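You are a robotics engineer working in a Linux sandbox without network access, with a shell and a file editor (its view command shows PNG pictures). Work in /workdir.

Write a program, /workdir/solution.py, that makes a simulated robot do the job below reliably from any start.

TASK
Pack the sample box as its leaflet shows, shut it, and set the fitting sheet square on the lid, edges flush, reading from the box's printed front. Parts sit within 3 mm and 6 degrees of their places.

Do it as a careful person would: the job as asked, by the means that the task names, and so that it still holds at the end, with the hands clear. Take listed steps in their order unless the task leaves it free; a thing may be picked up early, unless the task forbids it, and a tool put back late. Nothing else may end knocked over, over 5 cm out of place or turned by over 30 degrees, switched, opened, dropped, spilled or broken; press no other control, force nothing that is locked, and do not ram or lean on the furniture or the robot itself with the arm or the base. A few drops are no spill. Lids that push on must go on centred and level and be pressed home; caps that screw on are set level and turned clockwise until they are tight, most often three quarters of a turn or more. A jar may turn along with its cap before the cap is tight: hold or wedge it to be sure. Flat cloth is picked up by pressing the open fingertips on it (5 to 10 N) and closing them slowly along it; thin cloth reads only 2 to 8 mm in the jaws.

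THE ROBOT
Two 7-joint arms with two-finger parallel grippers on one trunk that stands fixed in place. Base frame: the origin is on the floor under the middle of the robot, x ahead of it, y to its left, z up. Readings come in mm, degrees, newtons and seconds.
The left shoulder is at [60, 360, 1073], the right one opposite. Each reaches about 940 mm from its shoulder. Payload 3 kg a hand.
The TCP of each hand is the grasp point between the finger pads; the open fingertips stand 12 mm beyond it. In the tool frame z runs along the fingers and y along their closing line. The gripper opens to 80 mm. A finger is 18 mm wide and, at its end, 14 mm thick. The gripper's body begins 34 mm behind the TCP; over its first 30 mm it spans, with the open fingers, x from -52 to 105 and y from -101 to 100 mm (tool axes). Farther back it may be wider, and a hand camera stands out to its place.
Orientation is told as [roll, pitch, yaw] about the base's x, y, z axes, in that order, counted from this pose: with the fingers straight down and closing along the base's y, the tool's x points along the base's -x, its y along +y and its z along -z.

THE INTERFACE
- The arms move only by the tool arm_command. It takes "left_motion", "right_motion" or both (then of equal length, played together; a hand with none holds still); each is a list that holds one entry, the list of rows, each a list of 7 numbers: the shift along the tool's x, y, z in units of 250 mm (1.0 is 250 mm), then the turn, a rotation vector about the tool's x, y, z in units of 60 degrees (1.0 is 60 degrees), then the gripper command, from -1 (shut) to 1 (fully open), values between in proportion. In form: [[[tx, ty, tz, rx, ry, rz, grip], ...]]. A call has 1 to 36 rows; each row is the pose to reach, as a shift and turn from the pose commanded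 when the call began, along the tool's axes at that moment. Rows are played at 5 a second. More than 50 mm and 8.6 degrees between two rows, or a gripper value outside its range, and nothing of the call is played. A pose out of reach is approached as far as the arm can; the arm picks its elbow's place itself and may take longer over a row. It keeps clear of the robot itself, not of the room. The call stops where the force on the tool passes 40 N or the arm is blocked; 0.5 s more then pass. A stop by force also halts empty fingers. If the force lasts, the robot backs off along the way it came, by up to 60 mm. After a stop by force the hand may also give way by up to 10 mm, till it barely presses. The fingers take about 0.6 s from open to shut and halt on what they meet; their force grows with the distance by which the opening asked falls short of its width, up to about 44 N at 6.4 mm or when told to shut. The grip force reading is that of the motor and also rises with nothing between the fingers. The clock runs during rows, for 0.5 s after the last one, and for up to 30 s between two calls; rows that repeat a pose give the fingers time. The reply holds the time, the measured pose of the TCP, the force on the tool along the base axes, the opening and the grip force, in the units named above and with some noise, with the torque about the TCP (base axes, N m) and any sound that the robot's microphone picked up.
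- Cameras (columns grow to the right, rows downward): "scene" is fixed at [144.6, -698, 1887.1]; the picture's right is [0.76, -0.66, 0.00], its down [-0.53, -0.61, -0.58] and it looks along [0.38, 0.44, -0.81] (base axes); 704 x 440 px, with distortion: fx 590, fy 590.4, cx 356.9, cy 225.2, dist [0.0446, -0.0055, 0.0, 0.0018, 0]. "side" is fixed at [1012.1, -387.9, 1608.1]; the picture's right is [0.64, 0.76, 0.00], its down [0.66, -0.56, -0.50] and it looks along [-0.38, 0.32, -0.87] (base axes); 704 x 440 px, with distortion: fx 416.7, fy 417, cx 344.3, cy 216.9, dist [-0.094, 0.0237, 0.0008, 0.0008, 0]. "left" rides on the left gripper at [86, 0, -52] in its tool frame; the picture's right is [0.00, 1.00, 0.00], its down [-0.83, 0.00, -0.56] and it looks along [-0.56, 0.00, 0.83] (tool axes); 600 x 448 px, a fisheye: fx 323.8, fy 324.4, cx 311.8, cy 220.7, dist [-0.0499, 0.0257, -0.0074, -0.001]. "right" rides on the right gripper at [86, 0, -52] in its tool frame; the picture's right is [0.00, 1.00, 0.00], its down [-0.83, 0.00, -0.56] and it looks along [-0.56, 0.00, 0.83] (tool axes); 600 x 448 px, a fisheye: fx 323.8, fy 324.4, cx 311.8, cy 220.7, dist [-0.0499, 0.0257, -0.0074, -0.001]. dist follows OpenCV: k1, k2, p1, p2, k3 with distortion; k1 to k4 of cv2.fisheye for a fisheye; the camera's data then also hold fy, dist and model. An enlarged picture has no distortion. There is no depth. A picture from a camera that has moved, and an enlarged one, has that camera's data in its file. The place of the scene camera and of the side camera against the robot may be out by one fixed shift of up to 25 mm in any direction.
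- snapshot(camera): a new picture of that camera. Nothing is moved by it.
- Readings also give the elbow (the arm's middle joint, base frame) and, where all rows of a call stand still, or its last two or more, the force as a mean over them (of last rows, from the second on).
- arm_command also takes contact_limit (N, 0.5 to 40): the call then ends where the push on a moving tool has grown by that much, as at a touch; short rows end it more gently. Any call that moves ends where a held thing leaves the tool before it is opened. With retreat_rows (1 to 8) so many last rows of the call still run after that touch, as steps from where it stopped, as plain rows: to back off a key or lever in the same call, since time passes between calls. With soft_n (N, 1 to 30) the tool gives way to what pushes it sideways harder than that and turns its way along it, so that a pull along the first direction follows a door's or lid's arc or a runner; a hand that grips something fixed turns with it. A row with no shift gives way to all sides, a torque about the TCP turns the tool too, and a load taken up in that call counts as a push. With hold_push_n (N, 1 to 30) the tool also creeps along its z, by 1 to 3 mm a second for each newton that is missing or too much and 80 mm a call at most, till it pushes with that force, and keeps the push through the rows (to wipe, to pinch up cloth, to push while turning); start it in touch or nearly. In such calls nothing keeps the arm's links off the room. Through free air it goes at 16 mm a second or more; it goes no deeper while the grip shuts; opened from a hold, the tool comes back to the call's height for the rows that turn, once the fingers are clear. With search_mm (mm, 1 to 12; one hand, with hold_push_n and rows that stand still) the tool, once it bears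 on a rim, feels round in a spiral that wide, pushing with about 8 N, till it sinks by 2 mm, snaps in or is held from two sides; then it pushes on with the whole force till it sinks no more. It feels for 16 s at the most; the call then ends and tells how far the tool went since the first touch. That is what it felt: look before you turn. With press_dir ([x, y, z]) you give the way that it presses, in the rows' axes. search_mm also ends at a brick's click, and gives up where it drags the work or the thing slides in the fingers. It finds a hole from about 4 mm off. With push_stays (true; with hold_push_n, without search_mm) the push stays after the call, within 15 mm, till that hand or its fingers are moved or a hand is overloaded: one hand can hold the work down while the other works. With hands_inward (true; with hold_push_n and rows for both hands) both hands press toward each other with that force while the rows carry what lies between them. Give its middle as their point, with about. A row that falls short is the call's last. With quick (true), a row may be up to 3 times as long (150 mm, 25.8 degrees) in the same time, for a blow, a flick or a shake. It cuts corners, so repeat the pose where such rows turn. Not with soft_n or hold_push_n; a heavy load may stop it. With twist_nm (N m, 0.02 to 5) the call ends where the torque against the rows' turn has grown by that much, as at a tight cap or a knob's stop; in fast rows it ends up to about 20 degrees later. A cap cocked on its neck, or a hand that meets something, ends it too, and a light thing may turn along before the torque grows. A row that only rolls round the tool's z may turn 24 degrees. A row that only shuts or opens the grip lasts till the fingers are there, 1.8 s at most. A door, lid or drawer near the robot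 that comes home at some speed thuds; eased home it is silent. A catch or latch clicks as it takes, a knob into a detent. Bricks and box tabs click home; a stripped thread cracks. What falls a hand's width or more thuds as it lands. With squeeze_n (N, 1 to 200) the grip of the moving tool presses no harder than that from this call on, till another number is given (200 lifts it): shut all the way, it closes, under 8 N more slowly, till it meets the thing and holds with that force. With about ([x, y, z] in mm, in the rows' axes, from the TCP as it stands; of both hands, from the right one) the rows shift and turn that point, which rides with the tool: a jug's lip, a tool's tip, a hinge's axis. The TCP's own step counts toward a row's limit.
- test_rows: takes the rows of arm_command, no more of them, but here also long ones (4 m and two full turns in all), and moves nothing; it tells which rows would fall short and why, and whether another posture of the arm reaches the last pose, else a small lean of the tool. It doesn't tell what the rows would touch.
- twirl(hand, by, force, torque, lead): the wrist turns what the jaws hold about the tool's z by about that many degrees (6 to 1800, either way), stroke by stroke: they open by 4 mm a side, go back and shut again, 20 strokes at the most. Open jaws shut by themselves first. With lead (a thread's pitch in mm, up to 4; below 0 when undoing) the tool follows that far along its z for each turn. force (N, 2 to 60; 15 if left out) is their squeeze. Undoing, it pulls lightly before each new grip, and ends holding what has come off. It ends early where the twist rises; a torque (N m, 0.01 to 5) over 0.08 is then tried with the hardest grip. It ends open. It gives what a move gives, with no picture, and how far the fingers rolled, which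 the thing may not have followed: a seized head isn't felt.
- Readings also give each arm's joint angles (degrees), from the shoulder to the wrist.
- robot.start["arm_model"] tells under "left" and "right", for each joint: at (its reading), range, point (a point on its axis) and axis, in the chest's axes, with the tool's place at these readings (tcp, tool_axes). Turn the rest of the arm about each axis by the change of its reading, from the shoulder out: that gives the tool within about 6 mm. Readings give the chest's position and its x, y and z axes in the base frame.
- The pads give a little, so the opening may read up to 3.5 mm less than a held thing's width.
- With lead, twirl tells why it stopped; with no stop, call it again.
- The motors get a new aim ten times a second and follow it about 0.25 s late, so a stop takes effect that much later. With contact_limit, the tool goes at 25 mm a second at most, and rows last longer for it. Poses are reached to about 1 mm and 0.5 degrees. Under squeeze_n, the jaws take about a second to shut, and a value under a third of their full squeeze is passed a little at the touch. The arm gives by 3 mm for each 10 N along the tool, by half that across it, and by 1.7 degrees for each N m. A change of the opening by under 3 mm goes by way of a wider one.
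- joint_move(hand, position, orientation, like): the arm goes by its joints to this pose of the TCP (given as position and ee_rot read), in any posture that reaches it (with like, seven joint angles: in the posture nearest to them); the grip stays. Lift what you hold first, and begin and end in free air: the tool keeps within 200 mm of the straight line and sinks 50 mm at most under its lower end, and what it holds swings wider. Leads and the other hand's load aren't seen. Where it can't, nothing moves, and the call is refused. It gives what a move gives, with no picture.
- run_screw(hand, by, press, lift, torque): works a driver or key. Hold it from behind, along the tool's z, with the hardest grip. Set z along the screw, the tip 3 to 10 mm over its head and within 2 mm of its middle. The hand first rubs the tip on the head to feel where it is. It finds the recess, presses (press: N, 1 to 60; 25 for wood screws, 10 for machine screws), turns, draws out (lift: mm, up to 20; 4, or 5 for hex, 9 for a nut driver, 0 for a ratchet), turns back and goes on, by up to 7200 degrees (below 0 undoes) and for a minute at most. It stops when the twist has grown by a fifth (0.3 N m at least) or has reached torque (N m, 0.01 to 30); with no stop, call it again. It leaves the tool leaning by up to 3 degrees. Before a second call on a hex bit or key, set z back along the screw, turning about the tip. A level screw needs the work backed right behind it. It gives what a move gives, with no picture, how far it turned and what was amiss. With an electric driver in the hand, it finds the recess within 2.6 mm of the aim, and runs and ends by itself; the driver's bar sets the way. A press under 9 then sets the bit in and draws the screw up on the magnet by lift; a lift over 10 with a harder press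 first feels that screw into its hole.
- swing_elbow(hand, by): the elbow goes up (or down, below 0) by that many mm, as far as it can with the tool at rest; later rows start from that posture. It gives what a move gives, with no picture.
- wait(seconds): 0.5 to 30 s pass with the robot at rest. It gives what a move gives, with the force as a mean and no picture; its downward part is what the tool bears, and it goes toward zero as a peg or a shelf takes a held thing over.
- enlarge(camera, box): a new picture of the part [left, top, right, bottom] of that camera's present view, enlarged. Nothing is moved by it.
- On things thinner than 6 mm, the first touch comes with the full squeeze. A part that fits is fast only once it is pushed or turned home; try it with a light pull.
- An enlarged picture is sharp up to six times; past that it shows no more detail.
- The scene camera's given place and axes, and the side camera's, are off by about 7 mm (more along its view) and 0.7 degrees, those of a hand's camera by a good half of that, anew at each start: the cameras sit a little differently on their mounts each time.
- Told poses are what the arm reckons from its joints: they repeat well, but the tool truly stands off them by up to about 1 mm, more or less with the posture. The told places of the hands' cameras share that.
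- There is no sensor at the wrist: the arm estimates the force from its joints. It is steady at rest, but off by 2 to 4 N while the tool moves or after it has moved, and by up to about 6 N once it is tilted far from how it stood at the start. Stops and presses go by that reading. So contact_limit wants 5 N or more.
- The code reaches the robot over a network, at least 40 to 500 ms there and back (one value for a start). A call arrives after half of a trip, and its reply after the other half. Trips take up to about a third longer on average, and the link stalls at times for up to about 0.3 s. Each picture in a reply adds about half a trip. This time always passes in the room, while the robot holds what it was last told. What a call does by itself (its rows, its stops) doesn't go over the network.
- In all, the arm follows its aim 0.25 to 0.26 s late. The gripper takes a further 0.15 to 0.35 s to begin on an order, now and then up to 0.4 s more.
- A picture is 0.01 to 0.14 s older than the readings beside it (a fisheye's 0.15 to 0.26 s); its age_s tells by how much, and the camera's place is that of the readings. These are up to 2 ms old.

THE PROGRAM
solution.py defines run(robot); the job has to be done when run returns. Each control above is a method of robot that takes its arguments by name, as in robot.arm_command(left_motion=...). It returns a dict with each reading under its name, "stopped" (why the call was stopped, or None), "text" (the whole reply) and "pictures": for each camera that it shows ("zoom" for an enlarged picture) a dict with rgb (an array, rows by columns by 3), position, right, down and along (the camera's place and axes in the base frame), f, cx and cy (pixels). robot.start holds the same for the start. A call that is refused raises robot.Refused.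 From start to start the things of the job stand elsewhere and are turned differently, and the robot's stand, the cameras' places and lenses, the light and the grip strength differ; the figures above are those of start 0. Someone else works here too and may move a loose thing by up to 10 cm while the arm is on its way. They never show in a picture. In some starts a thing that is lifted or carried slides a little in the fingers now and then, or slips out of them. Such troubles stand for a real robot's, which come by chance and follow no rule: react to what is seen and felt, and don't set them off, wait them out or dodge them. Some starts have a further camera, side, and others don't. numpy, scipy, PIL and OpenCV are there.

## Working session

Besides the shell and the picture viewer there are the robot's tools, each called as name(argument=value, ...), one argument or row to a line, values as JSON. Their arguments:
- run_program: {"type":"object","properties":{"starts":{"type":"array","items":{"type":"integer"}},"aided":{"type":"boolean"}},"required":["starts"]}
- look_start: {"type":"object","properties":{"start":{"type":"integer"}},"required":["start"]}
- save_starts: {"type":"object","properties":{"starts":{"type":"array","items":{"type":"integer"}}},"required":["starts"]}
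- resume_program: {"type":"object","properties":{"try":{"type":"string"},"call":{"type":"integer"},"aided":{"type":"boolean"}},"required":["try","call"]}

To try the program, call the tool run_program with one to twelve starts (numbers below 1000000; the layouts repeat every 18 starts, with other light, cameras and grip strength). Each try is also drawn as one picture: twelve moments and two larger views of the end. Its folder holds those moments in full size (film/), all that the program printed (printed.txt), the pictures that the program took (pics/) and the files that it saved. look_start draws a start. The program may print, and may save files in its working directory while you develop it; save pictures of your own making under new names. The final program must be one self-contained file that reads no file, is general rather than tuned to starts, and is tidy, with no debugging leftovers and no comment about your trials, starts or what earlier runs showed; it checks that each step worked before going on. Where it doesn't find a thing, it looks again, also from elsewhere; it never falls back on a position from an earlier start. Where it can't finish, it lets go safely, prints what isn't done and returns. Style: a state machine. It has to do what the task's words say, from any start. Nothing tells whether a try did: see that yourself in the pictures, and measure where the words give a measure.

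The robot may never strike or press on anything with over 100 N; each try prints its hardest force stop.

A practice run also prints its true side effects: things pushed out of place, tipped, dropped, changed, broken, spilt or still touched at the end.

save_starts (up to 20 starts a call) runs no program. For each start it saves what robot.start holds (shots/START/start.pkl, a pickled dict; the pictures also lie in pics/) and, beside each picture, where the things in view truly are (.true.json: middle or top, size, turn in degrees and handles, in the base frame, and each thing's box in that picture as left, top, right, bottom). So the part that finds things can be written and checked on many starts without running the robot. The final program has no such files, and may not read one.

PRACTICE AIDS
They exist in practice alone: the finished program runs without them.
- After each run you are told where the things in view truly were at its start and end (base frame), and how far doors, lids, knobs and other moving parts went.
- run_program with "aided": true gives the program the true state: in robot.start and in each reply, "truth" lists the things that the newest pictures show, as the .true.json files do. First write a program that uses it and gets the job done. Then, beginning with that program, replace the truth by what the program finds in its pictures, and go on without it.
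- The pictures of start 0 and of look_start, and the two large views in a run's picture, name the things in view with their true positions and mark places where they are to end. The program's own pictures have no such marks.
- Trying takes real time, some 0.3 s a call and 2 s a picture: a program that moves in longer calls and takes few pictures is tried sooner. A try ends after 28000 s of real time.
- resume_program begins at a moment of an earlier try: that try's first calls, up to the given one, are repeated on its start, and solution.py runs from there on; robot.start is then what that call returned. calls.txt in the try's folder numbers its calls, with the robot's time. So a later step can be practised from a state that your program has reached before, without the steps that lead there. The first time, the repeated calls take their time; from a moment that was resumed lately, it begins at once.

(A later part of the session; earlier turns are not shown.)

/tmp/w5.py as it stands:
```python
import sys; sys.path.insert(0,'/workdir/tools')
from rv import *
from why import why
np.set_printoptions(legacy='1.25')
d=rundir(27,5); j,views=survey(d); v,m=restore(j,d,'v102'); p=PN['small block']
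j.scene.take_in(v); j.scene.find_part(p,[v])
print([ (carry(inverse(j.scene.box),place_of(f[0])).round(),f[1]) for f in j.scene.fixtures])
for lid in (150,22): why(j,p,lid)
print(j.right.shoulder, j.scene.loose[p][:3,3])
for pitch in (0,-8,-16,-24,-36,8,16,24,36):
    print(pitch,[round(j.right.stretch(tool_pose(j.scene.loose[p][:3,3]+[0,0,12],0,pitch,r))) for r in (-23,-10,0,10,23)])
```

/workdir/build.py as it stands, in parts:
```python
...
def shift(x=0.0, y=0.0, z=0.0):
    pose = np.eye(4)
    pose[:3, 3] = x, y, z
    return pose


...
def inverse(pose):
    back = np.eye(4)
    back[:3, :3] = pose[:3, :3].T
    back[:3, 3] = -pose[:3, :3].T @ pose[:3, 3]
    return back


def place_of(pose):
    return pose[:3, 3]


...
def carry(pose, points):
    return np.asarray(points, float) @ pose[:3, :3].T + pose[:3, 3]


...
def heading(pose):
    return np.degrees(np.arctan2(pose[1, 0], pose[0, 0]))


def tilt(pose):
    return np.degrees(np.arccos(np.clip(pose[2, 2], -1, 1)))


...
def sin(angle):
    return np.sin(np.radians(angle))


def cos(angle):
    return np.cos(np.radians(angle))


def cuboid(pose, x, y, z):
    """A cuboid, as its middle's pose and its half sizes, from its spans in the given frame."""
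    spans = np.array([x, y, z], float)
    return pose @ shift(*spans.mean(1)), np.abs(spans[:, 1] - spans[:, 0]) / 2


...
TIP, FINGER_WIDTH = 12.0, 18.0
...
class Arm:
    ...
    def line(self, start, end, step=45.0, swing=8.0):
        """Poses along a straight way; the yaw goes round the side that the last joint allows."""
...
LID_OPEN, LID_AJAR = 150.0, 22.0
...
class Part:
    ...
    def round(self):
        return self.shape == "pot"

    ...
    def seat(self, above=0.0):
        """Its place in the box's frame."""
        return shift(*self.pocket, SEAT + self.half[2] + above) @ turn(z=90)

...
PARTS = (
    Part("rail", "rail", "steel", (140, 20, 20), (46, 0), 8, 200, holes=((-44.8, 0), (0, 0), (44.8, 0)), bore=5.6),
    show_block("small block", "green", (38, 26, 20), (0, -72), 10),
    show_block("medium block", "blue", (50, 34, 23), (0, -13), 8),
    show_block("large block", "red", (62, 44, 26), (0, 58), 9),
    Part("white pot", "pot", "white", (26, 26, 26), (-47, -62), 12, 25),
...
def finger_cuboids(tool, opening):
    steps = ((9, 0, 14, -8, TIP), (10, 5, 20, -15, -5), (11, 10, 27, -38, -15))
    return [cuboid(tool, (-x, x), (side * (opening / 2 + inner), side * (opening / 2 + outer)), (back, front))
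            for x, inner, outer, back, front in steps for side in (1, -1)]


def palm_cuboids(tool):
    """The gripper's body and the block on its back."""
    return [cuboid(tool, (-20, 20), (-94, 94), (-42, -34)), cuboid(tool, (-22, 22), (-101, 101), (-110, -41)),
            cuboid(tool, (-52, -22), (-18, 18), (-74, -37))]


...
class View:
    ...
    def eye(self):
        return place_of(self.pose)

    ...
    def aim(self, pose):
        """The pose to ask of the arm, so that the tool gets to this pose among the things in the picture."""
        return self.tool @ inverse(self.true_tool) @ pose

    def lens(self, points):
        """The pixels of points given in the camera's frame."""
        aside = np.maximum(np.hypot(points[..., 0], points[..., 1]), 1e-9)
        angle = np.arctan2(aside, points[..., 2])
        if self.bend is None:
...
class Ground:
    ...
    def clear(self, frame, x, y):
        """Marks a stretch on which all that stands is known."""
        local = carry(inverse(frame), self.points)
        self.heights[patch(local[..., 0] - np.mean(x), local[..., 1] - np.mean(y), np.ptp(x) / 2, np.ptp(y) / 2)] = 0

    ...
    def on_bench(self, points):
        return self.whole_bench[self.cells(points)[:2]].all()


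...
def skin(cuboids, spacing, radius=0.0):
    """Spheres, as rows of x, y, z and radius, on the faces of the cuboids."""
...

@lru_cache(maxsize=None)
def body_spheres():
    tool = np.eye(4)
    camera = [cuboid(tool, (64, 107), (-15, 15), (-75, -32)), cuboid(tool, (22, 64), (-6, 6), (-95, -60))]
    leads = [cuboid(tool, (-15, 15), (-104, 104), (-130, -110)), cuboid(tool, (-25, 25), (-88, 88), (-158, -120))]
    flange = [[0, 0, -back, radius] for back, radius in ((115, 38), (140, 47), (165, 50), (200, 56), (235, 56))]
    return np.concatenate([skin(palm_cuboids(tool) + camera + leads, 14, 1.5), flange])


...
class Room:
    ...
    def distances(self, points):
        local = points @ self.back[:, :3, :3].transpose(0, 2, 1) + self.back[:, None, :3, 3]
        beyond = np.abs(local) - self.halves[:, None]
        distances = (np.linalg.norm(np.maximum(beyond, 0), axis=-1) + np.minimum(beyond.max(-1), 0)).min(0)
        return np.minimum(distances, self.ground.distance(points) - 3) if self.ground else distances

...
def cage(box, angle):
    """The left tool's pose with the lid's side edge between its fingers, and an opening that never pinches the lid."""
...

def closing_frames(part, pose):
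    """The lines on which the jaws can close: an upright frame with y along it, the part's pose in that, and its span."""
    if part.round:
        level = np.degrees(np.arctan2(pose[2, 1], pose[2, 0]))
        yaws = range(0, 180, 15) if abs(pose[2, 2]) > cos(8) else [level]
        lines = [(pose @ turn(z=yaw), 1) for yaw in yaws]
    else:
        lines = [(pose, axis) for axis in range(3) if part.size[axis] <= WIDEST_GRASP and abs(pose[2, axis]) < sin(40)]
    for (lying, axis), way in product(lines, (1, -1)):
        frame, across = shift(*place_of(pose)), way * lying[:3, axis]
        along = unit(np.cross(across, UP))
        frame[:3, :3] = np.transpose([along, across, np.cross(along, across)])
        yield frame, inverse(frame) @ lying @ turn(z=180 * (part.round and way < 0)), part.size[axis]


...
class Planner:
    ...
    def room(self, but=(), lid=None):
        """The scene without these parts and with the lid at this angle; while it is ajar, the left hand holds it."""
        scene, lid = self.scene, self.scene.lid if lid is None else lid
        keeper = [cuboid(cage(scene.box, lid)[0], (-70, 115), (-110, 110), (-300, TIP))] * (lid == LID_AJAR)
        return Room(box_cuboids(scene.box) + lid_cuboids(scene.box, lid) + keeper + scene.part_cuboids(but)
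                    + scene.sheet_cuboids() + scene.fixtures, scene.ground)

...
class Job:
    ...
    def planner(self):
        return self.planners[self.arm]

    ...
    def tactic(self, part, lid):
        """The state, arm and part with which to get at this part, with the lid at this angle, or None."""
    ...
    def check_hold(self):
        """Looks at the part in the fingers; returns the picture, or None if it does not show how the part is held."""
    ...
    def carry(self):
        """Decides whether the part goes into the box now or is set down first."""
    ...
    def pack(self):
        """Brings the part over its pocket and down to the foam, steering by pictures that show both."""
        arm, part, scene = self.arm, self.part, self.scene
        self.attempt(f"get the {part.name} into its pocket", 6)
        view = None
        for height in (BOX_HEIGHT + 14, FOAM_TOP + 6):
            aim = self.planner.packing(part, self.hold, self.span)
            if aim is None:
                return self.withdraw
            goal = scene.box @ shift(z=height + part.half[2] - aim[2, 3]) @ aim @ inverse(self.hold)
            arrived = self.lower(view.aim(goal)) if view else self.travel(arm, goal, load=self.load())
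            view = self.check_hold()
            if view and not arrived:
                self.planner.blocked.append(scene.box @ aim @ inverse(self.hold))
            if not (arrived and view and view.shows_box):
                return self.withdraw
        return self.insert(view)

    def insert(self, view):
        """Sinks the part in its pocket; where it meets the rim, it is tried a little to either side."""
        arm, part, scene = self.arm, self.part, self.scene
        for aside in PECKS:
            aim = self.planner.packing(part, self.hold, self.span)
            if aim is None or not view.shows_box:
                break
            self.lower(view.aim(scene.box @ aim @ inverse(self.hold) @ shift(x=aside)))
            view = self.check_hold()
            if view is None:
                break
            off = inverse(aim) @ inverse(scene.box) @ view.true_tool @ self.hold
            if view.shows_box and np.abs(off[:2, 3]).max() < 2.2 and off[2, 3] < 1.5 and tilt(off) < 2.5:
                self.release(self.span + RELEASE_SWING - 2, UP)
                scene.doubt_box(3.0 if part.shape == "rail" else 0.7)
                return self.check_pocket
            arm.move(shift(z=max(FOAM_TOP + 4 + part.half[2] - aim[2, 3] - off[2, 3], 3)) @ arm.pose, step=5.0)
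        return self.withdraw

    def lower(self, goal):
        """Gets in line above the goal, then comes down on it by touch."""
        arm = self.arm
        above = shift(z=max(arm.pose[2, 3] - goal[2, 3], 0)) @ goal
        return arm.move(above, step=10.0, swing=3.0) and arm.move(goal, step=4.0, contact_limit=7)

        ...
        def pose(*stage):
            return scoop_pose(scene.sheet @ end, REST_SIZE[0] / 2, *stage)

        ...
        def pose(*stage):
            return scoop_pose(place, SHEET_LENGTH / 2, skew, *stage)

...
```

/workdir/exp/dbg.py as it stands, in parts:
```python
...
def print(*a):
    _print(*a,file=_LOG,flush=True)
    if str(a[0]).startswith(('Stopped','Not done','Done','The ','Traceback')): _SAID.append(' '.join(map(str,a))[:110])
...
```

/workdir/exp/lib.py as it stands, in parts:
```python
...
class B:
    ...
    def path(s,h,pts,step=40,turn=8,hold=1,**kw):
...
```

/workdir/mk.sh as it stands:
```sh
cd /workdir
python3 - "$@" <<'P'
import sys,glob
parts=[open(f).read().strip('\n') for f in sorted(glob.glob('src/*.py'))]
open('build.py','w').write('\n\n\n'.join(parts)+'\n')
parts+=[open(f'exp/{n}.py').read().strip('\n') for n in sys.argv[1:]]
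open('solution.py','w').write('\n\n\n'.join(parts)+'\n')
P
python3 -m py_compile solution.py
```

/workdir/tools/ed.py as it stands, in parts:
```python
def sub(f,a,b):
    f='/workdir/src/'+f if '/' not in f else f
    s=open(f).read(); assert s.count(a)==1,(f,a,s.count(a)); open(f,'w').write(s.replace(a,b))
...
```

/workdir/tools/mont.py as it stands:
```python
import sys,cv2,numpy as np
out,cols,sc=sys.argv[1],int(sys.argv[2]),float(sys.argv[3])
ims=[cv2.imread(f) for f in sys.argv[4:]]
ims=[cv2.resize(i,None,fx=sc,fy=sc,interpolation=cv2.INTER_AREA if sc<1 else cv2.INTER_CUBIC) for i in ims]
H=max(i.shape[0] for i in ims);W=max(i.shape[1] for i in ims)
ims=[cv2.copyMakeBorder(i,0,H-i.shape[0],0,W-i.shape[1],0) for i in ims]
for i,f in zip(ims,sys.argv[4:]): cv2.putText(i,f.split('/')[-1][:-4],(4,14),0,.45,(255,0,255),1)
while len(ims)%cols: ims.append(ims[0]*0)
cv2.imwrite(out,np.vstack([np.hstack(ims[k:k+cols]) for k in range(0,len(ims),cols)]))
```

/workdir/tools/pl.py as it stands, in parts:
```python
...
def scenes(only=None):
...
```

```bash
cd /workdir; cat tools/ed.py | head -30; cat > /tmp/e1.py <<'E'
import sys; sys.path.insert(0,'/workdir/tools')
from ed import *
sub(V,'''        return self.tool @ inverse(self.true_tool) @ pose
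''','''        return self.tool @ inverse(self.true_tool) @ pose

    def locate(self, pose):
        """Where among the things in the picture the tool stands, when the arm tells this pose."""
        return self.true_tool @ inverse(self.tool) @ pose
''')
sub(J,'''            if aim is None or not view.shows_box:
                break
            self.lower(view.aim(scene.box @ aim @ inverse(self.hold) @ shift(x=aside)))
            view = self.check_hold()
            if view is None:
                break
            off = inverse(aim) @ inverse(scene.box) @ view.true_tool @ self.hold
            if view.shows_box and np.abs(off[:2, 3]).max() < 2.2 and off[2, 3] < 1.5 and tilt(off) < 2.5:
''','''            if aim is None:
                break
            self.lower(view.aim(scene.box @ aim @ inverse(self.hold) @ shift(x=aside)))
            closer = self.check_hold()
            if closer is None:
                break
            view = closer if closer.shows_box else view
            off = inverse(aim) @ inverse(scene.box) @ view.locate(arm.pose) @ self.hold
            if np.abs(off[:2, 3]).max() < 2.2 and off[2, 3] < 1.5 and tilt(off) < 2.5:
''')
sub(P,'''@lru_cache(maxsize=None)
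def body_spheres():
    tool = np.eye(4)
    camera = [cuboid(tool, (64, 107), (-15, 15), (-75, -32)), cuboid(tool, (22, 64), (-6, 6), (-95, -60))]
    leads = [cuboid(tool, (-15, 15), (-104, 104), (-130, -110)), cuboid(tool, (-25, 25), (-88, 88), (-158, -120))]
    flange = [[0, 0, -back, radius] for back, radius in ((115, 38), (140, 47), (165, 50), (200, 56), (235, 56))]
    return np.concatenate([skin(palm_cuboids(tool) + camera + leads, 14, 1.5), flange])
''','''def body_cuboids(tool):
    camera = [cuboid(tool, (64, 107), (-15, 15), (-75, -32)), cuboid(tool, (22, 64), (-6, 6), (-95, -60))]
    leads = [cuboid(tool, (-15, 15), (-104, 104), (-130, -110)), cuboid(tool, (-25, 25), (-88, 88), (-158, -120))]
    return palm_cuboids(tool) + camera + leads


@lru_cache(maxsize=None)
def body_spheres():
    flange = [[0, 0, -back, radius] for back, radius in ((115, 38), (140, 47), (165, 50), (200, 56), (235, 56))]
    return np.concatenate([skin(body_cuboids(np.eye(4)), 14, 1.5), flange])
''')
sub(P,'''def closing_frames(''','''def cage_cuboids(box):
    """The left hand while it holds the lid ajar, with some room round it."""
    tool, opening = cage(box, LID_AJAR)
    wrist = [cuboid(tool, (-50, 50), (-50, 50), (-150, -100)), cuboid(tool, (-100, 100), (-100, 100), (-300, -150))]
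    return [(pose, half + 8) for pose, half in finger_cuboids(tool, opening) + body_cuboids(tool) + wrist]


def closing_frames(''')
sub(P,'''        keeper = [cuboid(cage(scene.box, lid)[0], (-70, 115), (-110, 110), (-300, TIP))] * (lid == LID_AJAR)
''','''        keeper = cage_cuboids(scene.box) if lid == LID_AJAR else []
''')
E
python3 /tmp/e1.py; sh mk.sh dbg; python3 /tmp/w5.py | sed -n 7,12p
```

```text
def sub(f,a,b):
    f='/workdir/src/'+f if '/' not in f else f
    s=open(f).read(); assert s.count(a)==1,(f,a,s.count(a)); open(f,'w').write(s.replace(a,b))
def block(f,start,end,new):
    f='/workdir/src/'+f if '/' not in f else f
    s=open(f).read(); assert s.count(start)==1,(start,s.count(start)); i=s.index(start); k=len(s) if end is None else s.index(end,i+1)
    open(f,'w').write(s[:i]+new+s[k:])
B,TH,V,S,P,J='10_base.py','20_things.py','30_vision.py','40_scene.py','50_plan.py','60_job.py'
small block at [252.   5.  10.] 89 lid 22
  right 167 [((10.4, 'table', [9.0, 24.0, 12.0], 0.0), 1, [-0.0, -16.0, -0.0], [4.0, 0.0, 14.0]), ((10.4, 'table', [9.0, 24.0, 12.0], 0.0), 16, [-0.0, -16.0, 0.0], [4.0, 0.0, 14.0])]
    press 25 10 [((19.4, 'table', [9.0, 0.0, 12.0], 0.0), 0, [0.0, -15.0, 0.0])]
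  left 0 []
    press 0 0 []
[  60.2 -359.8 1073. ] [ 850.12 -103.39  739.55]
```

```bash
cd /workdir; cat > tools/mc.py <<'E'
"""offline: does a plan exist after someone has moved the due part?"""
import sys; sys.path.insert(0,'/workdir/tools')
from pl import *
np.set_printoptions(legacy='1.25')
N=int(sys.argv[1]); bad=[]; tot=0
for s,j in sorted(scenes(list(map(int,sys.argv[2:])))):
    sc=j.scene; rng=np.random.default_rng(s); t=time.time(); line=[]
    for p in PARTS:
        if p not in sc.loose: continue
        home=sc.loose[p]; room=j.planner.room([p],150); body=skin([(np.eye(4),p.half)],8)[:,:3]; k=0
        for _ in range(200):
            r,a=rng.uniform(40,100),rng.uniform(0,360); pose=shift(r*cos(a),r*sin(a))@home
            pts=carry(pose,body)
            if room.distances(pts).min()<12 or not sc.ground.on_bench(pts+[15,0,0]) or not sc.ground.on_bench(pts-[15,0,0]): continue
            sc.loose[p]=pose; k+=1; tot+=1
            for q in j.planners.values(): q.verdicts.clear()
            r='-'
            for lid in (150,22):
                tc=j.tactic(p,lid)
                if tc: r='L'*(lid<100)+'<'*(tc[1] is j.left)+('d' if tc[0]==j.drag else 'o' if tc[2] is not p else '.'); break
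            line.append(r)
            if r=='-': bad.append((s,PARTS.index(p),pose)); print('   none',s,p.name,carry(inverse(sc.box),place_of(pose)).round(),round(heading(inverse(sc.box)@pose)),'base',place_of(pose).round(),flush=True)
            if k==N: break
        sc.packed[p]=p.seat(); del sc.loose[p]; line.append(' ')
    print(s,''.join(line),round(time.time()-t),flush=True)
print(len(bad),'of',tot); pickle.dump(bad,open('/tmp/mc_bad.pkl','wb'))
E
nohup python3 tools/mc.py 4 > /tmp/mc.txt 2>&1 &
```

```text
(no output)
```

run_program(
  starts=[2,6,7,8,10,15,17],
  aided=true,
)

```text
start 2: the program ran to its end; ended at 586 s after 377 calls; force stops 0; side effects: none; picture: runs/028_start2/film.png
truly, at the start (base frame, mm): white sample box middle [643.0, -8.0, 759.0], turned -98.0 degrees; sample rail middle [800.0, -215.0, 740.0], turned -48.0 degrees; large show block middle [669.0, -236.0, 743.0], turned -90.0 degrees; medium show block middle [574.0, -249.0, 741.0], turned 75.0 degrees; small show block middle [673.0, -314.0, 740.0], turned -111.0 degrees; yellow grease pot middle [486.0, 23.0, 744.0], turned 130.0 degrees; white cap pot middle [467.0, -138.0, 743.0], turned -177.0 degrees; orange seal pack middle [563.0, -176.0, 742.0], turned -110.0 degrees; fitting sheet middle [708.0, 239.0, 765.0], turned -26.0 degrees; blue camera head middle [572.0, -388.0, 779.0], turned -90.0 degrees; green magnet head middle [634.0, -388.0, 781.0], turned -90.0 degrees; red probe head middle [696.0, -388.0, 775.0], turned -90.0 degrees; dock post middle [645.0, -478.0, 775.0], turned -94.0 degrees; tool block middle [665.0, -388.0, 763.0], turned -90.0 degrees; sample box lid middle [788.0, -28.0, 827.0], turned to 150.0 degrees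 (shut 0.0, open 150.0); yellow nozzle head middle [758.0, -388.0, 776.0], turned -90.0 degrees
truly, at the end (base frame, mm): white sample box middle [649.0, -10.0, 759.0], turned -98.0 degrees; sample rail middle [694.0, -17.0, 764.0], turned -98.0 degrees; large show block middle [657.0, 47.0, 767.0], turned -98.0 degrees; medium show block middle [648.0, -23.0, 765.0], turned 82.0 degrees; small show block middle [640.0, -81.0, 764.0], turned 82.0 degrees; yellow grease pot middle [610.0, 58.0, 768.0], turned -140.0 degrees; white cap pot middle [594.0, -66.0, 767.0], turned -72.0 degrees; orange seal pack middle [601.0, -3.0, 766.0], turned -98.0 degrees; fitting sheet middle [650.0, -10.0, 791.0], turned -97.0 degrees; blue camera head middle [572.0, -388.0, 779.0], turned -90.0 degrees; green magnet head middle [634.0, -388.0, 781.0], turned -90.0 degrees; dock post middle [645.0, -478.0, 775.0], turned -94.0 degrees; red probe head middle [696.0, -388.0, 775.0], turned -90.0 degrees; tool block middle [665.0, -388.0, 763.0], turned -90.0 degrees
truly, parts that move: sample box lid turns from 0 (shut) to 150 (open) degrees: 150 at the start, -0 to 150 on the way, -0 at the end
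The medium block slipped out of the fingers. | Done.

start 6: the program ran to its end; ended at 528 s after 315 calls; force stops 0; side effects: none; picture: runs/028_start6/film.png
truly, at the start (base frame, mm): white sample box middle [621.0, -54.0, 759.0], turned -91.0 degrees; sample rail middle [830.0, -331.0, 740.0], turned -44.0 degrees; large show block middle [637.0, -219.0, 743.0], turned 55.0 degrees; medium show block middle [777.0, -99.0, 741.0], turned -148.0 degrees; small show block middle [680.0, -318.0, 740.0], turned -113.0 degrees; yellow grease pot middle [484.0, -215.0, 744.0], turned 28.0 degrees; white cap pot middle [487.0, -339.0, 743.0], turned 72.0 degrees; orange seal pack middle [484.0, -138.0, 742.0], turned -115.0 degrees; fitting sheet middle [600.0, 154.0, 765.0], turned 1.0 degrees; blue camera head middle [572.0, -438.0, 779.0], turned -90.0 degrees; sheet rest middle [600.0, 154.0, 747.0], turned -83.0 degrees; sample box lid middle [767.0, -55.0, 827.0], turned to 150.0 degrees (shut 0.0, open 150.0); green magnet head middle [634.0, -438.0, 781.0], turned -90.0 degrees; red probe head middle [696.0, -438.0, 775.0], turned -90.0 degrees; tool block middle [665.0, -438.0, 763.0], turned -90.0 degrees; dock post middle [645.0, -528.0, 775.0], turned -94.0 degrees
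truly, at the end (base frame, mm): white sample box middle [625.0, -55.0, 759.0], turned -92.0 degrees; sample rail middle [670.0, -55.0, 764.0], turned -93.0 degrees; large show block middle [627.0, 4.0, 767.0], turned 89.0 degrees; small show block middle [623.0, -127.0, 764.0], turned -92.0 degrees; yellow grease pot middle [579.0, 9.0, 768.0], turned 145.0 degrees; white cap pot middle [577.0, -116.0, 767.0], turned 175.0 degrees; orange seal pack middle [576.0, -54.0, 766.0], turned -92.0 degrees; fitting sheet middle [625.0, -55.0, 791.0], turned -91.0 degrees; blue camera head middle [572.0, -438.0, 779.0], turned -90.0 degrees; green magnet head middle [634.0, -438.0, 781.0], turned -90.0 degrees; red probe head middle [696.0, -438.0, 775.0], turned -90.0 degrees; dock post middle [645.0, -528.0, 775.0], turned -94.0 degrees; tool block middle [665.0, -438.0, 763.0], turned -90.0 degrees
truly, parts that move: sample box lid turns from 0 (shut) to 150 (open) degrees: 150 at the start, -0 to 150 on the way, -0 at the end
Done.

start 7: the program ran to its end; ended at 551 s after 316 calls; force stops 0; side effects: none; picture: runs/028_start7/film.png
truly, at the start (base frame, mm): white sample box middle [576.0, -79.0, 759.0], turned -88.0 degrees; sample rail middle [842.0, -341.0, 740.0], turned -137.0 degrees; large show block middle [758.0, -136.0, 743.0], turned 132.0 degrees; medium show block middle [497.0, -338.0, 741.0], turned 147.0 degrees; small show block middle [730.0, -273.0, 740.0], turned -91.0 degrees; yellow grease pot middle [647.0, -291.0, 744.0], turned 23.0 degrees; white cap pot middle [570.0, -375.0, 743.0], turned 40.0 degrees; orange seal pack middle [524.0, -247.0, 742.0], turned 21.0 degrees; fitting sheet middle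 [726.0, 159.0, 765.0], turned -6.0 degrees; sheet rest middle [726.0, 159.0, 747.0], turned -90.0 degrees; sample box lid middle [722.0, -73.0, 827.0], turned to 150.0 degrees (shut 0.0, open 150.0); blue camera head middle [572.0, -438.0, 779.0], turned -90.0 degrees; green magnet head middle [634.0, -438.0, 781.0], turned -90.0 degrees; red probe head middle [696.0, -438.0, 775.0], turned -90.0 degrees; tool block middle [665.0, -438.0, 763.0], turned -90.0 degrees; dock post middle [645.0, -528.0, 775.0], turned -94.0 degrees
truly, at the end (base frame, mm): white sample box middle [577.0, -80.0, 759.0], turned -89.0 degrees; sample rail middle [622.0, -79.0, 764.0], turned -89.0 degrees; large show block middle [576.0, -22.0, 767.0], turned 92.0 degrees; medium show block middle [578.0, -93.0, 765.0], turned -89.0 degrees; small show block middle [580.0, -151.0, 764.0], turned -88.0 degrees; yellow grease pot middle [647.0, -291.0, 744.0], turned 23.0 degrees; white cap pot middle [496.0, -354.0, 743.0], turned 47.0 degrees; orange seal pack middle [579.0, -326.0, 742.0], turned 36.0 degrees; fitting sheet middle [726.0, 159.0, 765.0], turned -6.0 degrees; blue camera head middle [572.0, -438.0, 779.0], turned -90.0 degrees; green magnet head middle [634.0, -438.0, 781.0], turned -90.0 degrees; red probe head middle [696.0, -438.0, 775.0], turned -90.0 degrees; dock post middle [645.0, -528.0, 775.0], turned -94.0 degrees; tool block middle [665.0, -438.0, 763.0], turned -90.0 degrees
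truly, parts that move: sample box lid turns from 0 (shut) to 150 (open) degrees: 150 at the start, 20.2 to 150 on the way, 150 at the end
The medium block slipped out of the fingers. | The white pot slipped out of the fingers. | Stopped: could not find the white pot where a hand can take it | Not done: pack the white pot, pack the orange pack, pack the yellow pot, shut the lid, set the sheet on the li

start 8: the program ran to its end; ended at 449 s after 259 calls; force stops 0; side effects: none; picture: runs/028_start8/film.png
truly, at the start (base frame, mm): white sample box middle [621.0, -32.0, 759.0], turned -83.0 degrees; sample rail middle [794.0, -274.0, 740.0], turned 100.0 degrees; large show block middle [716.0, -212.0, 743.0], turned -67.0 degrees; medium show block middle [510.0, -344.0, 741.0], turned 4.0 degrees; small show block middle [621.0, -208.0, 740.0], turned 87.0 degrees; yellow grease pot middle [496.0, -194.0, 744.0], turned -152.0 degrees; white cap pot middle [637.0, -328.0, 743.0], turned 80.0 degrees; orange seal pack middle [569.0, -259.0, 742.0], turned 96.0 degrees; fitting sheet middle [659.0, 192.0, 765.0], turned 5.0 degrees; sheet rest middle [659.0, 192.0, 747.0], turned -79.0 degrees; sample box lid middle [766.0, -13.0, 827.0], turned to 150.0 degrees (shut 0.0, open 150.0); green magnet head middle [634.0, -438.0, 781.0], turned -90.0 degrees; blue camera head middle [572.0, -438.0, 779.0], turned -90.0 degrees; red probe head middle [696.0, -438.0, 775.0], turned -90.0 degrees; tool block middle [665.0, -438.0, 763.0], turned -90.0 degrees; yellow nozzle head middle [758.0, -438.0, 776.0], turned -90.0 degrees
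truly, at the end (base frame, mm): white sample box middle [620.0, -35.0, 759.0], turned -81.0 degrees; sample rail middle [664.0, -28.0, 764.0], turned 98.0 degrees; large show block middle [612.0, 23.0, 767.0], turned -81.0 degrees; medium show block middle [622.0, -47.0, 765.0], turned -81.0 degrees; small show block middle [632.0, -106.0, 764.0], turned 99.0 degrees; yellow grease pot middle [564.0, 19.0, 768.0], turned -29.0 degrees; white cap pot middle [583.0, -104.0, 767.0], turned -23.0 degrees; orange seal pack middle [572.0, -43.0, 766.0], turned -81.0 degrees; fitting sheet middle [620.0, -35.0, 791.0], turned -81.0 degrees; blue camera head middle [572.0, -438.0, 779.0], turned -90.0 degrees; green magnet head middle [634.0, -438.0, 781.0], turned -90.0 degrees; red probe head middle [696.0, -438.0, 775.0], turned -90.0 degrees; dock post middle [645.0, -528.0, 775.0], turned -94.0 degrees; tool block middle [665.0, -438.0, 763.0], turned -90.0 degrees
truly, parts that move: sample box lid turns from 0 (shut) to 150 (open) degrees: 150 at the start, -0 to 150 on the way, -0 at the end
Done.

start 10: the program ran to its end; ended at 377 s after 235 calls; force stops 0; side effects: none; picture: runs/028_start10/film.png
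truly, at the start (base frame, mm): white sample box middle [596.0, -53.0, 759.0], turned -79.0 degrees; sample rail middle [791.0, -312.0, 740.0], turned -91.0 degrees; large show block middle [691.0, -271.0, 743.0], turned -142.0 degrees; medium show block middle [866.0, -290.0, 741.0], turned -96.0 degrees; small show block middle [597.0, -349.0, 740.0], turned 125.0 degrees; yellow grease pot middle [477.0, -316.0, 744.0], turned -56.0 degrees; white cap pot middle [744.0, -357.0, 743.0], turned -140.0 degrees; orange seal pack middle [585.0, -265.0, 742.0], turned -101.0 degrees; fitting sheet middle [615.0, 190.0, 765.0], turned -17.0 degrees; blue camera head middle [572.0, -438.0, 779.0], turned -90.0 degrees; sample box lid middle [739.0, -25.0, 827.0], turned to 150.0 degrees (shut 0.0, open 150.0); sheet rest middle [615.0, 190.0, 747.0], turned -101.0 degrees; green magnet head middle [634.0, -438.0, 781.0], turned -90.0 degrees; red probe head middle [696.0, -438.0, 775.0], turned -90.0 degrees; tool block middle [665.0, -438.0, 763.0], turned -90.0 degrees; dock post middle [645.0, -528.0, 775.0], turned -94.0 degrees
truly, at the end (base frame, mm): white sample box middle [599.0, -52.0, 759.0], turned -79.0 degrees; sample rail middle [646.0, -44.0, 764.0], turned -79.0 degrees; large show block middle [588.0, 5.0, 767.0], turned -79.0 degrees; medium show block middle [602.0, -65.0, 765.0], turned -79.0 degrees; small show block middle [613.0, -122.0, 764.0], turned -79.0 degrees; yellow grease pot middle [477.0, -316.0, 744.0], turned -56.0 degrees; white cap pot middle [752.0, -382.0, 743.0], turned -177.0 degrees; orange seal pack middle [585.0, -265.0, 742.0], turned -101.0 degrees; fitting sheet middle [615.0, 190.0, 765.0], turned -17.0 degrees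; blue camera head middle [558.0, -445.0, 779.0], turned -83.0 degrees; green magnet head middle [619.0, -438.0, 781.0], turned -83.0 degrees; red probe head middle [680.0, -432.0, 775.0], turned -84.0 degrees; tool block middle [649.0, -435.0, 763.0], turned -83.0 degrees; dock post middle [645.0, -528.0, 775.0], turned -94.0 degrees; yellow nozzle head middle [742.0, -425.0, 776.0], turned -84.0 degrees
truly, parts that move: sample box lid turns from 0 (shut) to 150 (open) degrees: 150 at the start, 150 to 150 on the way, 150 at the end
The rail slipped out of the fingers. | The white pot slipped out of the fingers. | Stopped: could not find the white pot where a hand can take it | Not done: pack the white pot, pack the orange pack, pack the yellow pot, shut the lid, set the sheet on the li

start 15: the program ran to its end; ended at 796 s after 440 calls; force stops 0; side effects: none; picture: runs/028_start15/film.png
truly, at the start (base frame, mm): white sample box middle [619.0, 59.0, 759.0], turned -85.0 degrees; sample rail middle [856.0, -119.0, 740.0], turned 132.0 degrees; large show block middle [749.0, -126.0, 743.0], turned -24.0 degrees; medium show block middle [723.0, -239.0, 741.0], turned 56.0 degrees; small show block middle [603.0, -197.0, 740.0], turned 15.0 degrees; yellow grease pot middle [815.0, 55.0, 744.0], turned -7.0 degrees; white cap pot middle [798.0, -233.0, 743.0], turned -112.0 degrees; orange seal pack middle [648.0, -113.0, 742.0], turned 77.0 degrees; fitting sheet middle [715.0, 272.0, 765.0], turned -2.0 degrees; blue camera head middle [622.0, -338.0, 779.0], turned -90.0 degrees; green magnet head middle [684.0, -338.0, 781.0], turned -90.0 degrees; red probe head middle [746.0, -338.0, 775.0], turned -90.0 degrees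; tool block middle [715.0, -338.0, 763.0], turned -90.0 degrees; sample box lid middle [764.0, 72.0, 827.0], turned to 150.0 degrees (shut 0.0, open 150.0); dock post middle [695.0, -428.0, 775.0], turned -94.0 degrees; yellow nozzle head middle [808.0, -338.0, 776.0], turned -90.0 degrees
truly, at the end (base frame, mm): white sample box middle [621.0, 59.0, 759.0], turned -85.0 degrees; sample rail middle [667.0, 61.0, 764.0], turned 94.0 degrees; large show block middle [616.0, 116.0, 767.0], turned -85.0 degrees; medium show block middle [622.0, 45.0, 765.0], turned 95.0 degrees; small show block middle [626.0, -14.0, 764.0], turned 94.0 degrees; yellow grease pot middle [569.0, 116.0, 768.0], turned -23.0 degrees; white cap pot middle [579.0, -7.0, 767.0], turned 143.0 degrees; orange seal pack middle [572.0, 55.0, 766.0], turned 94.0 degrees; fitting sheet middle [622.0, 58.0, 791.0], turned -85.0 degrees; blue camera head middle [622.0, -338.0, 779.0], turned -90.0 degrees; green magnet head middle [684.0, -338.0, 781.0], turned -90.0 degrees; dock post middle [695.0, -428.0, 775.0], turned -94.0 degrees
truly, parts that move: sample box lid turns from 0 (shut) to 150 (open) degrees: 150 at the start, -0 to 150 on the way, -0 at the end
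Done.

start 17: the program ran to its end; ended at 325 s after 138 calls; force stops 0; side effects: none; picture: runs/028_start17/film.png
truly, at the start (base frame, mm): white sample box middle [611.0, 85.0, 759.0], turned -88.0 degrees; sample rail middle [787.0, 6.0, 740.0], turned 20.0 degrees; large show block middle [486.0, 14.0, 743.0], turned 82.0 degrees; medium show block middle [718.0, -114.0, 741.0], turned -32.0 degrees; small show block middle [621.0, -136.0, 740.0], turned 39.0 degrees; yellow grease pot middle [490.0, -92.0, 744.0], turned -91.0 degrees; white cap pot middle [497.0, -195.0, 743.0], turned -63.0 degrees; orange seal pack middle [564.0, -86.0, 742.0], turned -89.0 degrees; fitting sheet middle [716.0, 315.0, 765.0], turned 4.0 degrees; blue camera head middle [572.0, -288.0, 779.0], turned -90.0 degrees; green magnet head middle [634.0, -288.0, 781.0], turned -90.0 degrees; red probe head middle [696.0, -288.0, 775.0], turned -90.0 degrees; tool block middle [665.0, -288.0, 763.0], turned -90.0 degrees; dock post middle [645.0, -378.0, 775.0], turned -94.0 degrees; yellow nozzle head middle [758.0, -288.0, 776.0], turned -90.0 degrees; dock post middle [745.0, -378.0, 775.0], turned -85.0 degrees
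truly, at the end (base frame, mm): white sample box middle [610.0, 76.0, 759.0], turned -92.0 degrees; sample rail middle [773.0, -28.0, 740.0], turned -71.0 degrees; large show block middle [486.0, 14.0, 743.0], turned 82.0 degrees; medium show block middle [718.0, -114.0, 741.0], turned -32.0 degrees; small show block middle [621.0, -136.0, 740.0], turned 39.0 degrees; yellow grease pot middle [490.0, -92.0, 744.0], turned -91.0 degrees; white cap pot middle [497.0, -195.0, 743.0], turned -63.0 degrees; orange seal pack middle [564.0, -86.0, 742.0], turned -89.0 degrees; fitting sheet middle [716.0, 315.0, 765.0], turned 4.0 degrees; blue camera head middle [572.0, -288.0, 779.0], turned -90.0 degrees; green magnet head middle [634.0, -288.0, 781.0], turned -90.0 degrees; dock post middle [645.0, -378.0, 775.0], turned -94.0 degrees; red probe head middle [696.0, -288.0, 775.0], turned -90.0 degrees; dock beam middle [560.0, -598.0, 747.0], turned -90.0 degrees; tool block middle [665.0, -288.0, 763.0], turned -90.0 degrees; beam rest middle [560.0, -598.0, 736.0], turned -90.0 degrees
truly, parts that move: sample box lid turns from 0 (shut) to 150 (open) degrees: 150 at the start, 20 to 150 on the way, 150 at the end
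Stopped: could not find the rail where a hand can take it | Not done: pack the rail, pack the small block, pack the medium block, pack the large block, pack the white pot
```

```bash
cat /tmp/mc.txt
```

```text
0 .... .... .L.L.o .... .... .... ....  19
1 .... .... .... L.... .... .... ....  16
2 .L..d .... .... .... .... .... ....  29
   none 3 small block [259. 107.  10.] 91 base [841.  66. 740.]
3 .... LdL.L.- .... .... .... .... ....  41
4 L.L..L. .... .... .... .... .... ....  24
5 .... L.L.L.L. .... .... .... .... ....  18
6 .... .... L.L.L.L. .... .... .... ....  14
7 .... .... .... L.L.L.. .... .... ....  16
8 d..d .... .... .... .... .... ....  26
9 .... L..L.L. .... .... .... .... ....  27
10 .... .... .... .... .... .... ....  11
11 .LdLd. .... .... L..L.L. .... .... ....  22
12 .... .... .... .... .... .... ....  5
13  .... .... .... .... .... L....  20
14 .... .... .... L.L... .... .... ..L..  46
   none 15 rail [ 286. -214.   10.] 126 base [ 922. -129.  740.]
15 ..-. .... .... .... .... .... L.L.L.L.  70
16 .... .... .... .... .... .... ....  12
17 L.L..d .... .... .... .... .... ....  88
2 of 500
```

```bash
cd /workdir; for s in 7 10; do echo == $s; grep -v "held w\|find .* False" runs/028_start$s/log.txt | cut -c1-170 | tail -48; done
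```

```text
== 7
  #248 short right [80.86 38.09] joints [-51.7, 35.9, 62.9, 137.3, -57.2, 38.8, -87.3] F [0.2, 0.0, -0.7] w 0.0
#248 t=451 withdraw 
#248 t=451 dropped 
The white pot slipped out of the fingers.
#249 t=452 search white pot r
   find white pot [ -24. -291.   13.] v252
#252 t=458 pick white pot r
   elbow [-16.0, 14.4, 19.7, 112.3, -7.8, 78.6, -3.9]
   v256 no box
#256 t=467 search white pot r
   find white pot [ -24. -291.   13.] v259
#259 t=473 pick white pot r
   v262 no box
   v265 no box
#265 t=481 close_on  -74 [  0. -16.   0.] jaws 42.0 out [0. 0. 1.]
   grip 24.5
   v271 no box
#272 t=491 set_aside white pot r
   parking [ -90. -270.   13.] [  0.     0.   -44.95] (np.float64(-43.49999999999998), array([ -0., -16.,  -0.]))
   v275 no box
  #277 STOP in row 9 (right hand): the force on the tool changed by as much as 
  #277 short right [0.43 0.29] joints [34.6, 29.8, -33.8, 150.2, -33.0, -7.7, 82.7] F [1.7, -1.4, 0.9] w 24.5
   v281 no box
#281 t=502 pick white pot r
   v284 no box
   find white pot [ 258. -204.   13.] v284
   v287 no box
#287 t=510 search white pot r
   find white pot [ -88. -272.   13.] v290
#290 t=514 pick white pot r
   v293 no box
   find white pot [ 259. -209.   13.] v293
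   v296 no box
#296 t=522 search white pot r
   find white pot [ -88. -272.   13.] v299
#299 t=527 pick white pot r
   v302 no box
   v305 no box
#305 t=534 search white pot r
   find white pot [ -89. -272.   13.] v308
#308 t=538 pick white pot r
   v311 no box
   find white pot [ 259. -203.   13.] v311
   v314 no box
#314 t=546 search white pot r
Stopped: could not find the white pot where a hand can take it
Not done: pack the white pot, pack the orange pack, pack the yellow pot, shut the lid, set the sheet on the lid
calls 316 time 551.2 cpu 108
== 10
Packed the large block.
#175 t=272 pick white pot r
  #176 test: right hand would fall short: row 5, 6 (row 5: joint 7 at its end (1 is at the shoulder); short by 8.0 mm and 33.0 degrees; another posture of the arm reaches
  #177 test: right hand would fall short: row 5, 6 (row 5: joint 7 at its end (1 is at the shoulder); short by 8.0 mm and 33.0 degrees; another posture of the arm reaches
  #178 test: right hand would fall short: row 5, 6 (row 5: joint 7 at its end (1 is at the shoulder); short by 4.0 mm and 18.0 degrees; another posture of the arm reaches
  #179 test: right hand would fall short: row 5, 6 (row 5: joint 7 at its end (1 is at the shoulder); short by 4.0 mm and 18.0 degrees; another posture of the arm reaches
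   v182 no box
#182 t=279 close_on  -64 [-0. -0.  0.] jaws 42.0 out [0. 0. 1.]
   grip 24.9
   v190 no box
#190 t=289 pack white pot r
  #191 STOP in row 10 (right hand): the held thing left the tool; the commanded
  #191 short right [226.11 145.54] joints [28.8, 37.5, -25.3, 106.2, 22.7, 41.3, 14.1] F [-0.3, 0.2, 1.2] w 0.0
#191 t=292 withdraw 
#191 t=292 dropped 
The white pot slipped out of the fingers.
#192 t=293 search white pot r
   find white pot [  84. -353.   13.] v197
   find orange pack [ -55. -206.   12.] v197
#197 t=300 pick white pot r
  #198 test: right hand would fall short: row 5, 6 (row 5: joint 7 at its end (1 is at the shoulder); short by 4.0 mm and 30.0 degrees; another posture of the arm reaches
  #199 test: right hand would fall short: row 5, 6 (row 5: joint 7 at its end (1 is at the shoulder); short by 4.0 mm and 30.0 degrees; another posture of the arm reaches
  #200 test: right hand would fall short: row 6, 7 (row 6: joint 7 at its end (1 is at the shoulder); short by 2.0 mm and 18.0 degrees; another posture of the arm reaches
  #201 test: right hand would fall short: row 6, 7 (row 6: joint 7 at its end (1 is at the shoulder); short by 2.0 mm and 18.0 degrees; another posture of the arm reaches
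  #202 test: right hand would fall short: row 5, 6 (row 5: joint 7 at its end (1 is at the shoulder); short by 4.0 mm and 30.0 degrees; another posture of the arm reaches
  #203 test: right hand would fall short: row 6, 7 (row 6: joint 7 at its end (1 is at the shoulder); short by 2.0 mm and 18.0 degrees; another posture of the arm reaches
   v206 no box
#206 t=309 search white pot r
   find white pot [  85. -353.   13.] v209
#209 t=314 pick white pot r
   v212 no box
#212 t=322 search white pot r
   find white pot [  85. -353.   13.] v217
#217 t=332 pick white pot r
   v220 no box
#220 t=341 search white pot r
   find white pot [  85. -353.   13.] v223
#223 t=347 pick white pot r
   elbow [20.1, 25.9, -16.4, 95.4, -0.2, 82.9, -17.1]
   v227 no box
#227 t=357 search white pot r
   find white pot [  84. -354.   13.] v230
#230 t=363 pick white pot r
   v233 no box
#233 t=371 search white pot r
Stopped: could not find the white pot where a hand can take it
Not done: pack the white pot, pack the orange pack, pack the yellow pot, shut the lid, set the sheet on the lid
calls 235 time 376.6 cpu 66
```

```bash
cd /workdir; grep -v "find .* False" runs/028_start17/log.txt | cut -c1-190 | head -70
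```

```text
#0 t=0 survey 
   fixtures 3
   fixtures 4
   v022 sheet [-226.77  110.52  -25.55] [ 0.    0.   92.67]
   find small block [   3. -222.   10.] v022
   find medium block [ 101. -203.   12.] v022
   find large block [-127.  -69.   13.] v022
   find white pot [-122. -277.   13.] v022
   find orange pack [ -52. -170.   12.] v022
   find yellow pot [-126. -175.   14.] v022
#22 t=36 search rail r
#33 t=72 hold_lid 
   v043 no box
   v045 no box
   find rail [174. -84.   9.] v045
#45 t=104 pick rail r
   v048 no box
#48 t=116 close_on  -161 [0. 8. 0.] jaws 36.0 out [0. 0. 1.]
   grip 19.7
   v056 no box
   v056 held w 19.7 d [ 0.01  0.5  -0.72] [-0.07 -0.07  0.05] 
#56 t=125 set_aside rail r
   parking [ 180. -165.   10.] [  0.     0.   -72.19] (np.float64(109.32263920468309), array([-0.06,  8.07, -0.  ]))
   v059 no box
   v059 held w 19.7 d [ 0.12 -0.01 -0.24] [-0.    0.09  0.  ] 
   v064 no box
#64 t=140 open_lid 
   v073 lid 149.9 150.0
#73 t=168 pick rail r
   v077 no box
#77 t=175 search rail r
#88 t=199 hold_lid 
   v098 no box
   v100 no box
   find rail [ 163. -109.   10.] v100
#100 t=231 open_lid 
   v108 lid 150.1 150.0
#108 t=261 pick rail r
#112 t=270 search rail r
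   find rail [ 166. -100.   10.] v117
#117 t=280 pick rail r
#120 t=286 search rail r
   find rail [ 165. -100.   10.] v125
#125 t=296 pick rail r
#128 t=302 search rail r
   find rail [166. -99.  10.] v133
#133 t=313 pick rail r
   v136 no box
#136 t=318 search rail r
Stopped: could not find the rail where a hand can take it
Not done: pack the rail, pack the small block, pack the medium block, pack the large block, pack the white pot, pack the orange pack, pack the yellow pot, shut the lid, set the sheet on the 
calls 138 time 325.1 cpu 70
```

```bash
cd /workdir; rm -f /tmp/a.png; python3 tools/mont.py /tmp/a.png 3 0.8 runs/028_start7/v256.png runs/028_start7/v271.png runs/028_start7/v284.png runs/028_start10/v190.png runs/028_start10/v206.png runs/028_start10/v212.png runs/028_start17/v064.png runs/028_start17/v077.png runs/028_start17/v112.png; sed -n '/#64 t/,$p' runs/028_start17/log.txt | grep -v False | head -5; sed -n 60,112p runs/028_start17/calls.txt | cut -c1-140 | grep -v snapshot | head -5
```

```text
#64 t=140 open_lid 
   v073 lid 149.9 150.0
#73 t=168 pick rail r
   v077 no box
#77 t=175 search rail r
60 135.7 s arm_command
61 137.1 s arm_command
62 138.7 s arm_command
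63 140.1 s arm_command
65 146.3 s arm_command
```

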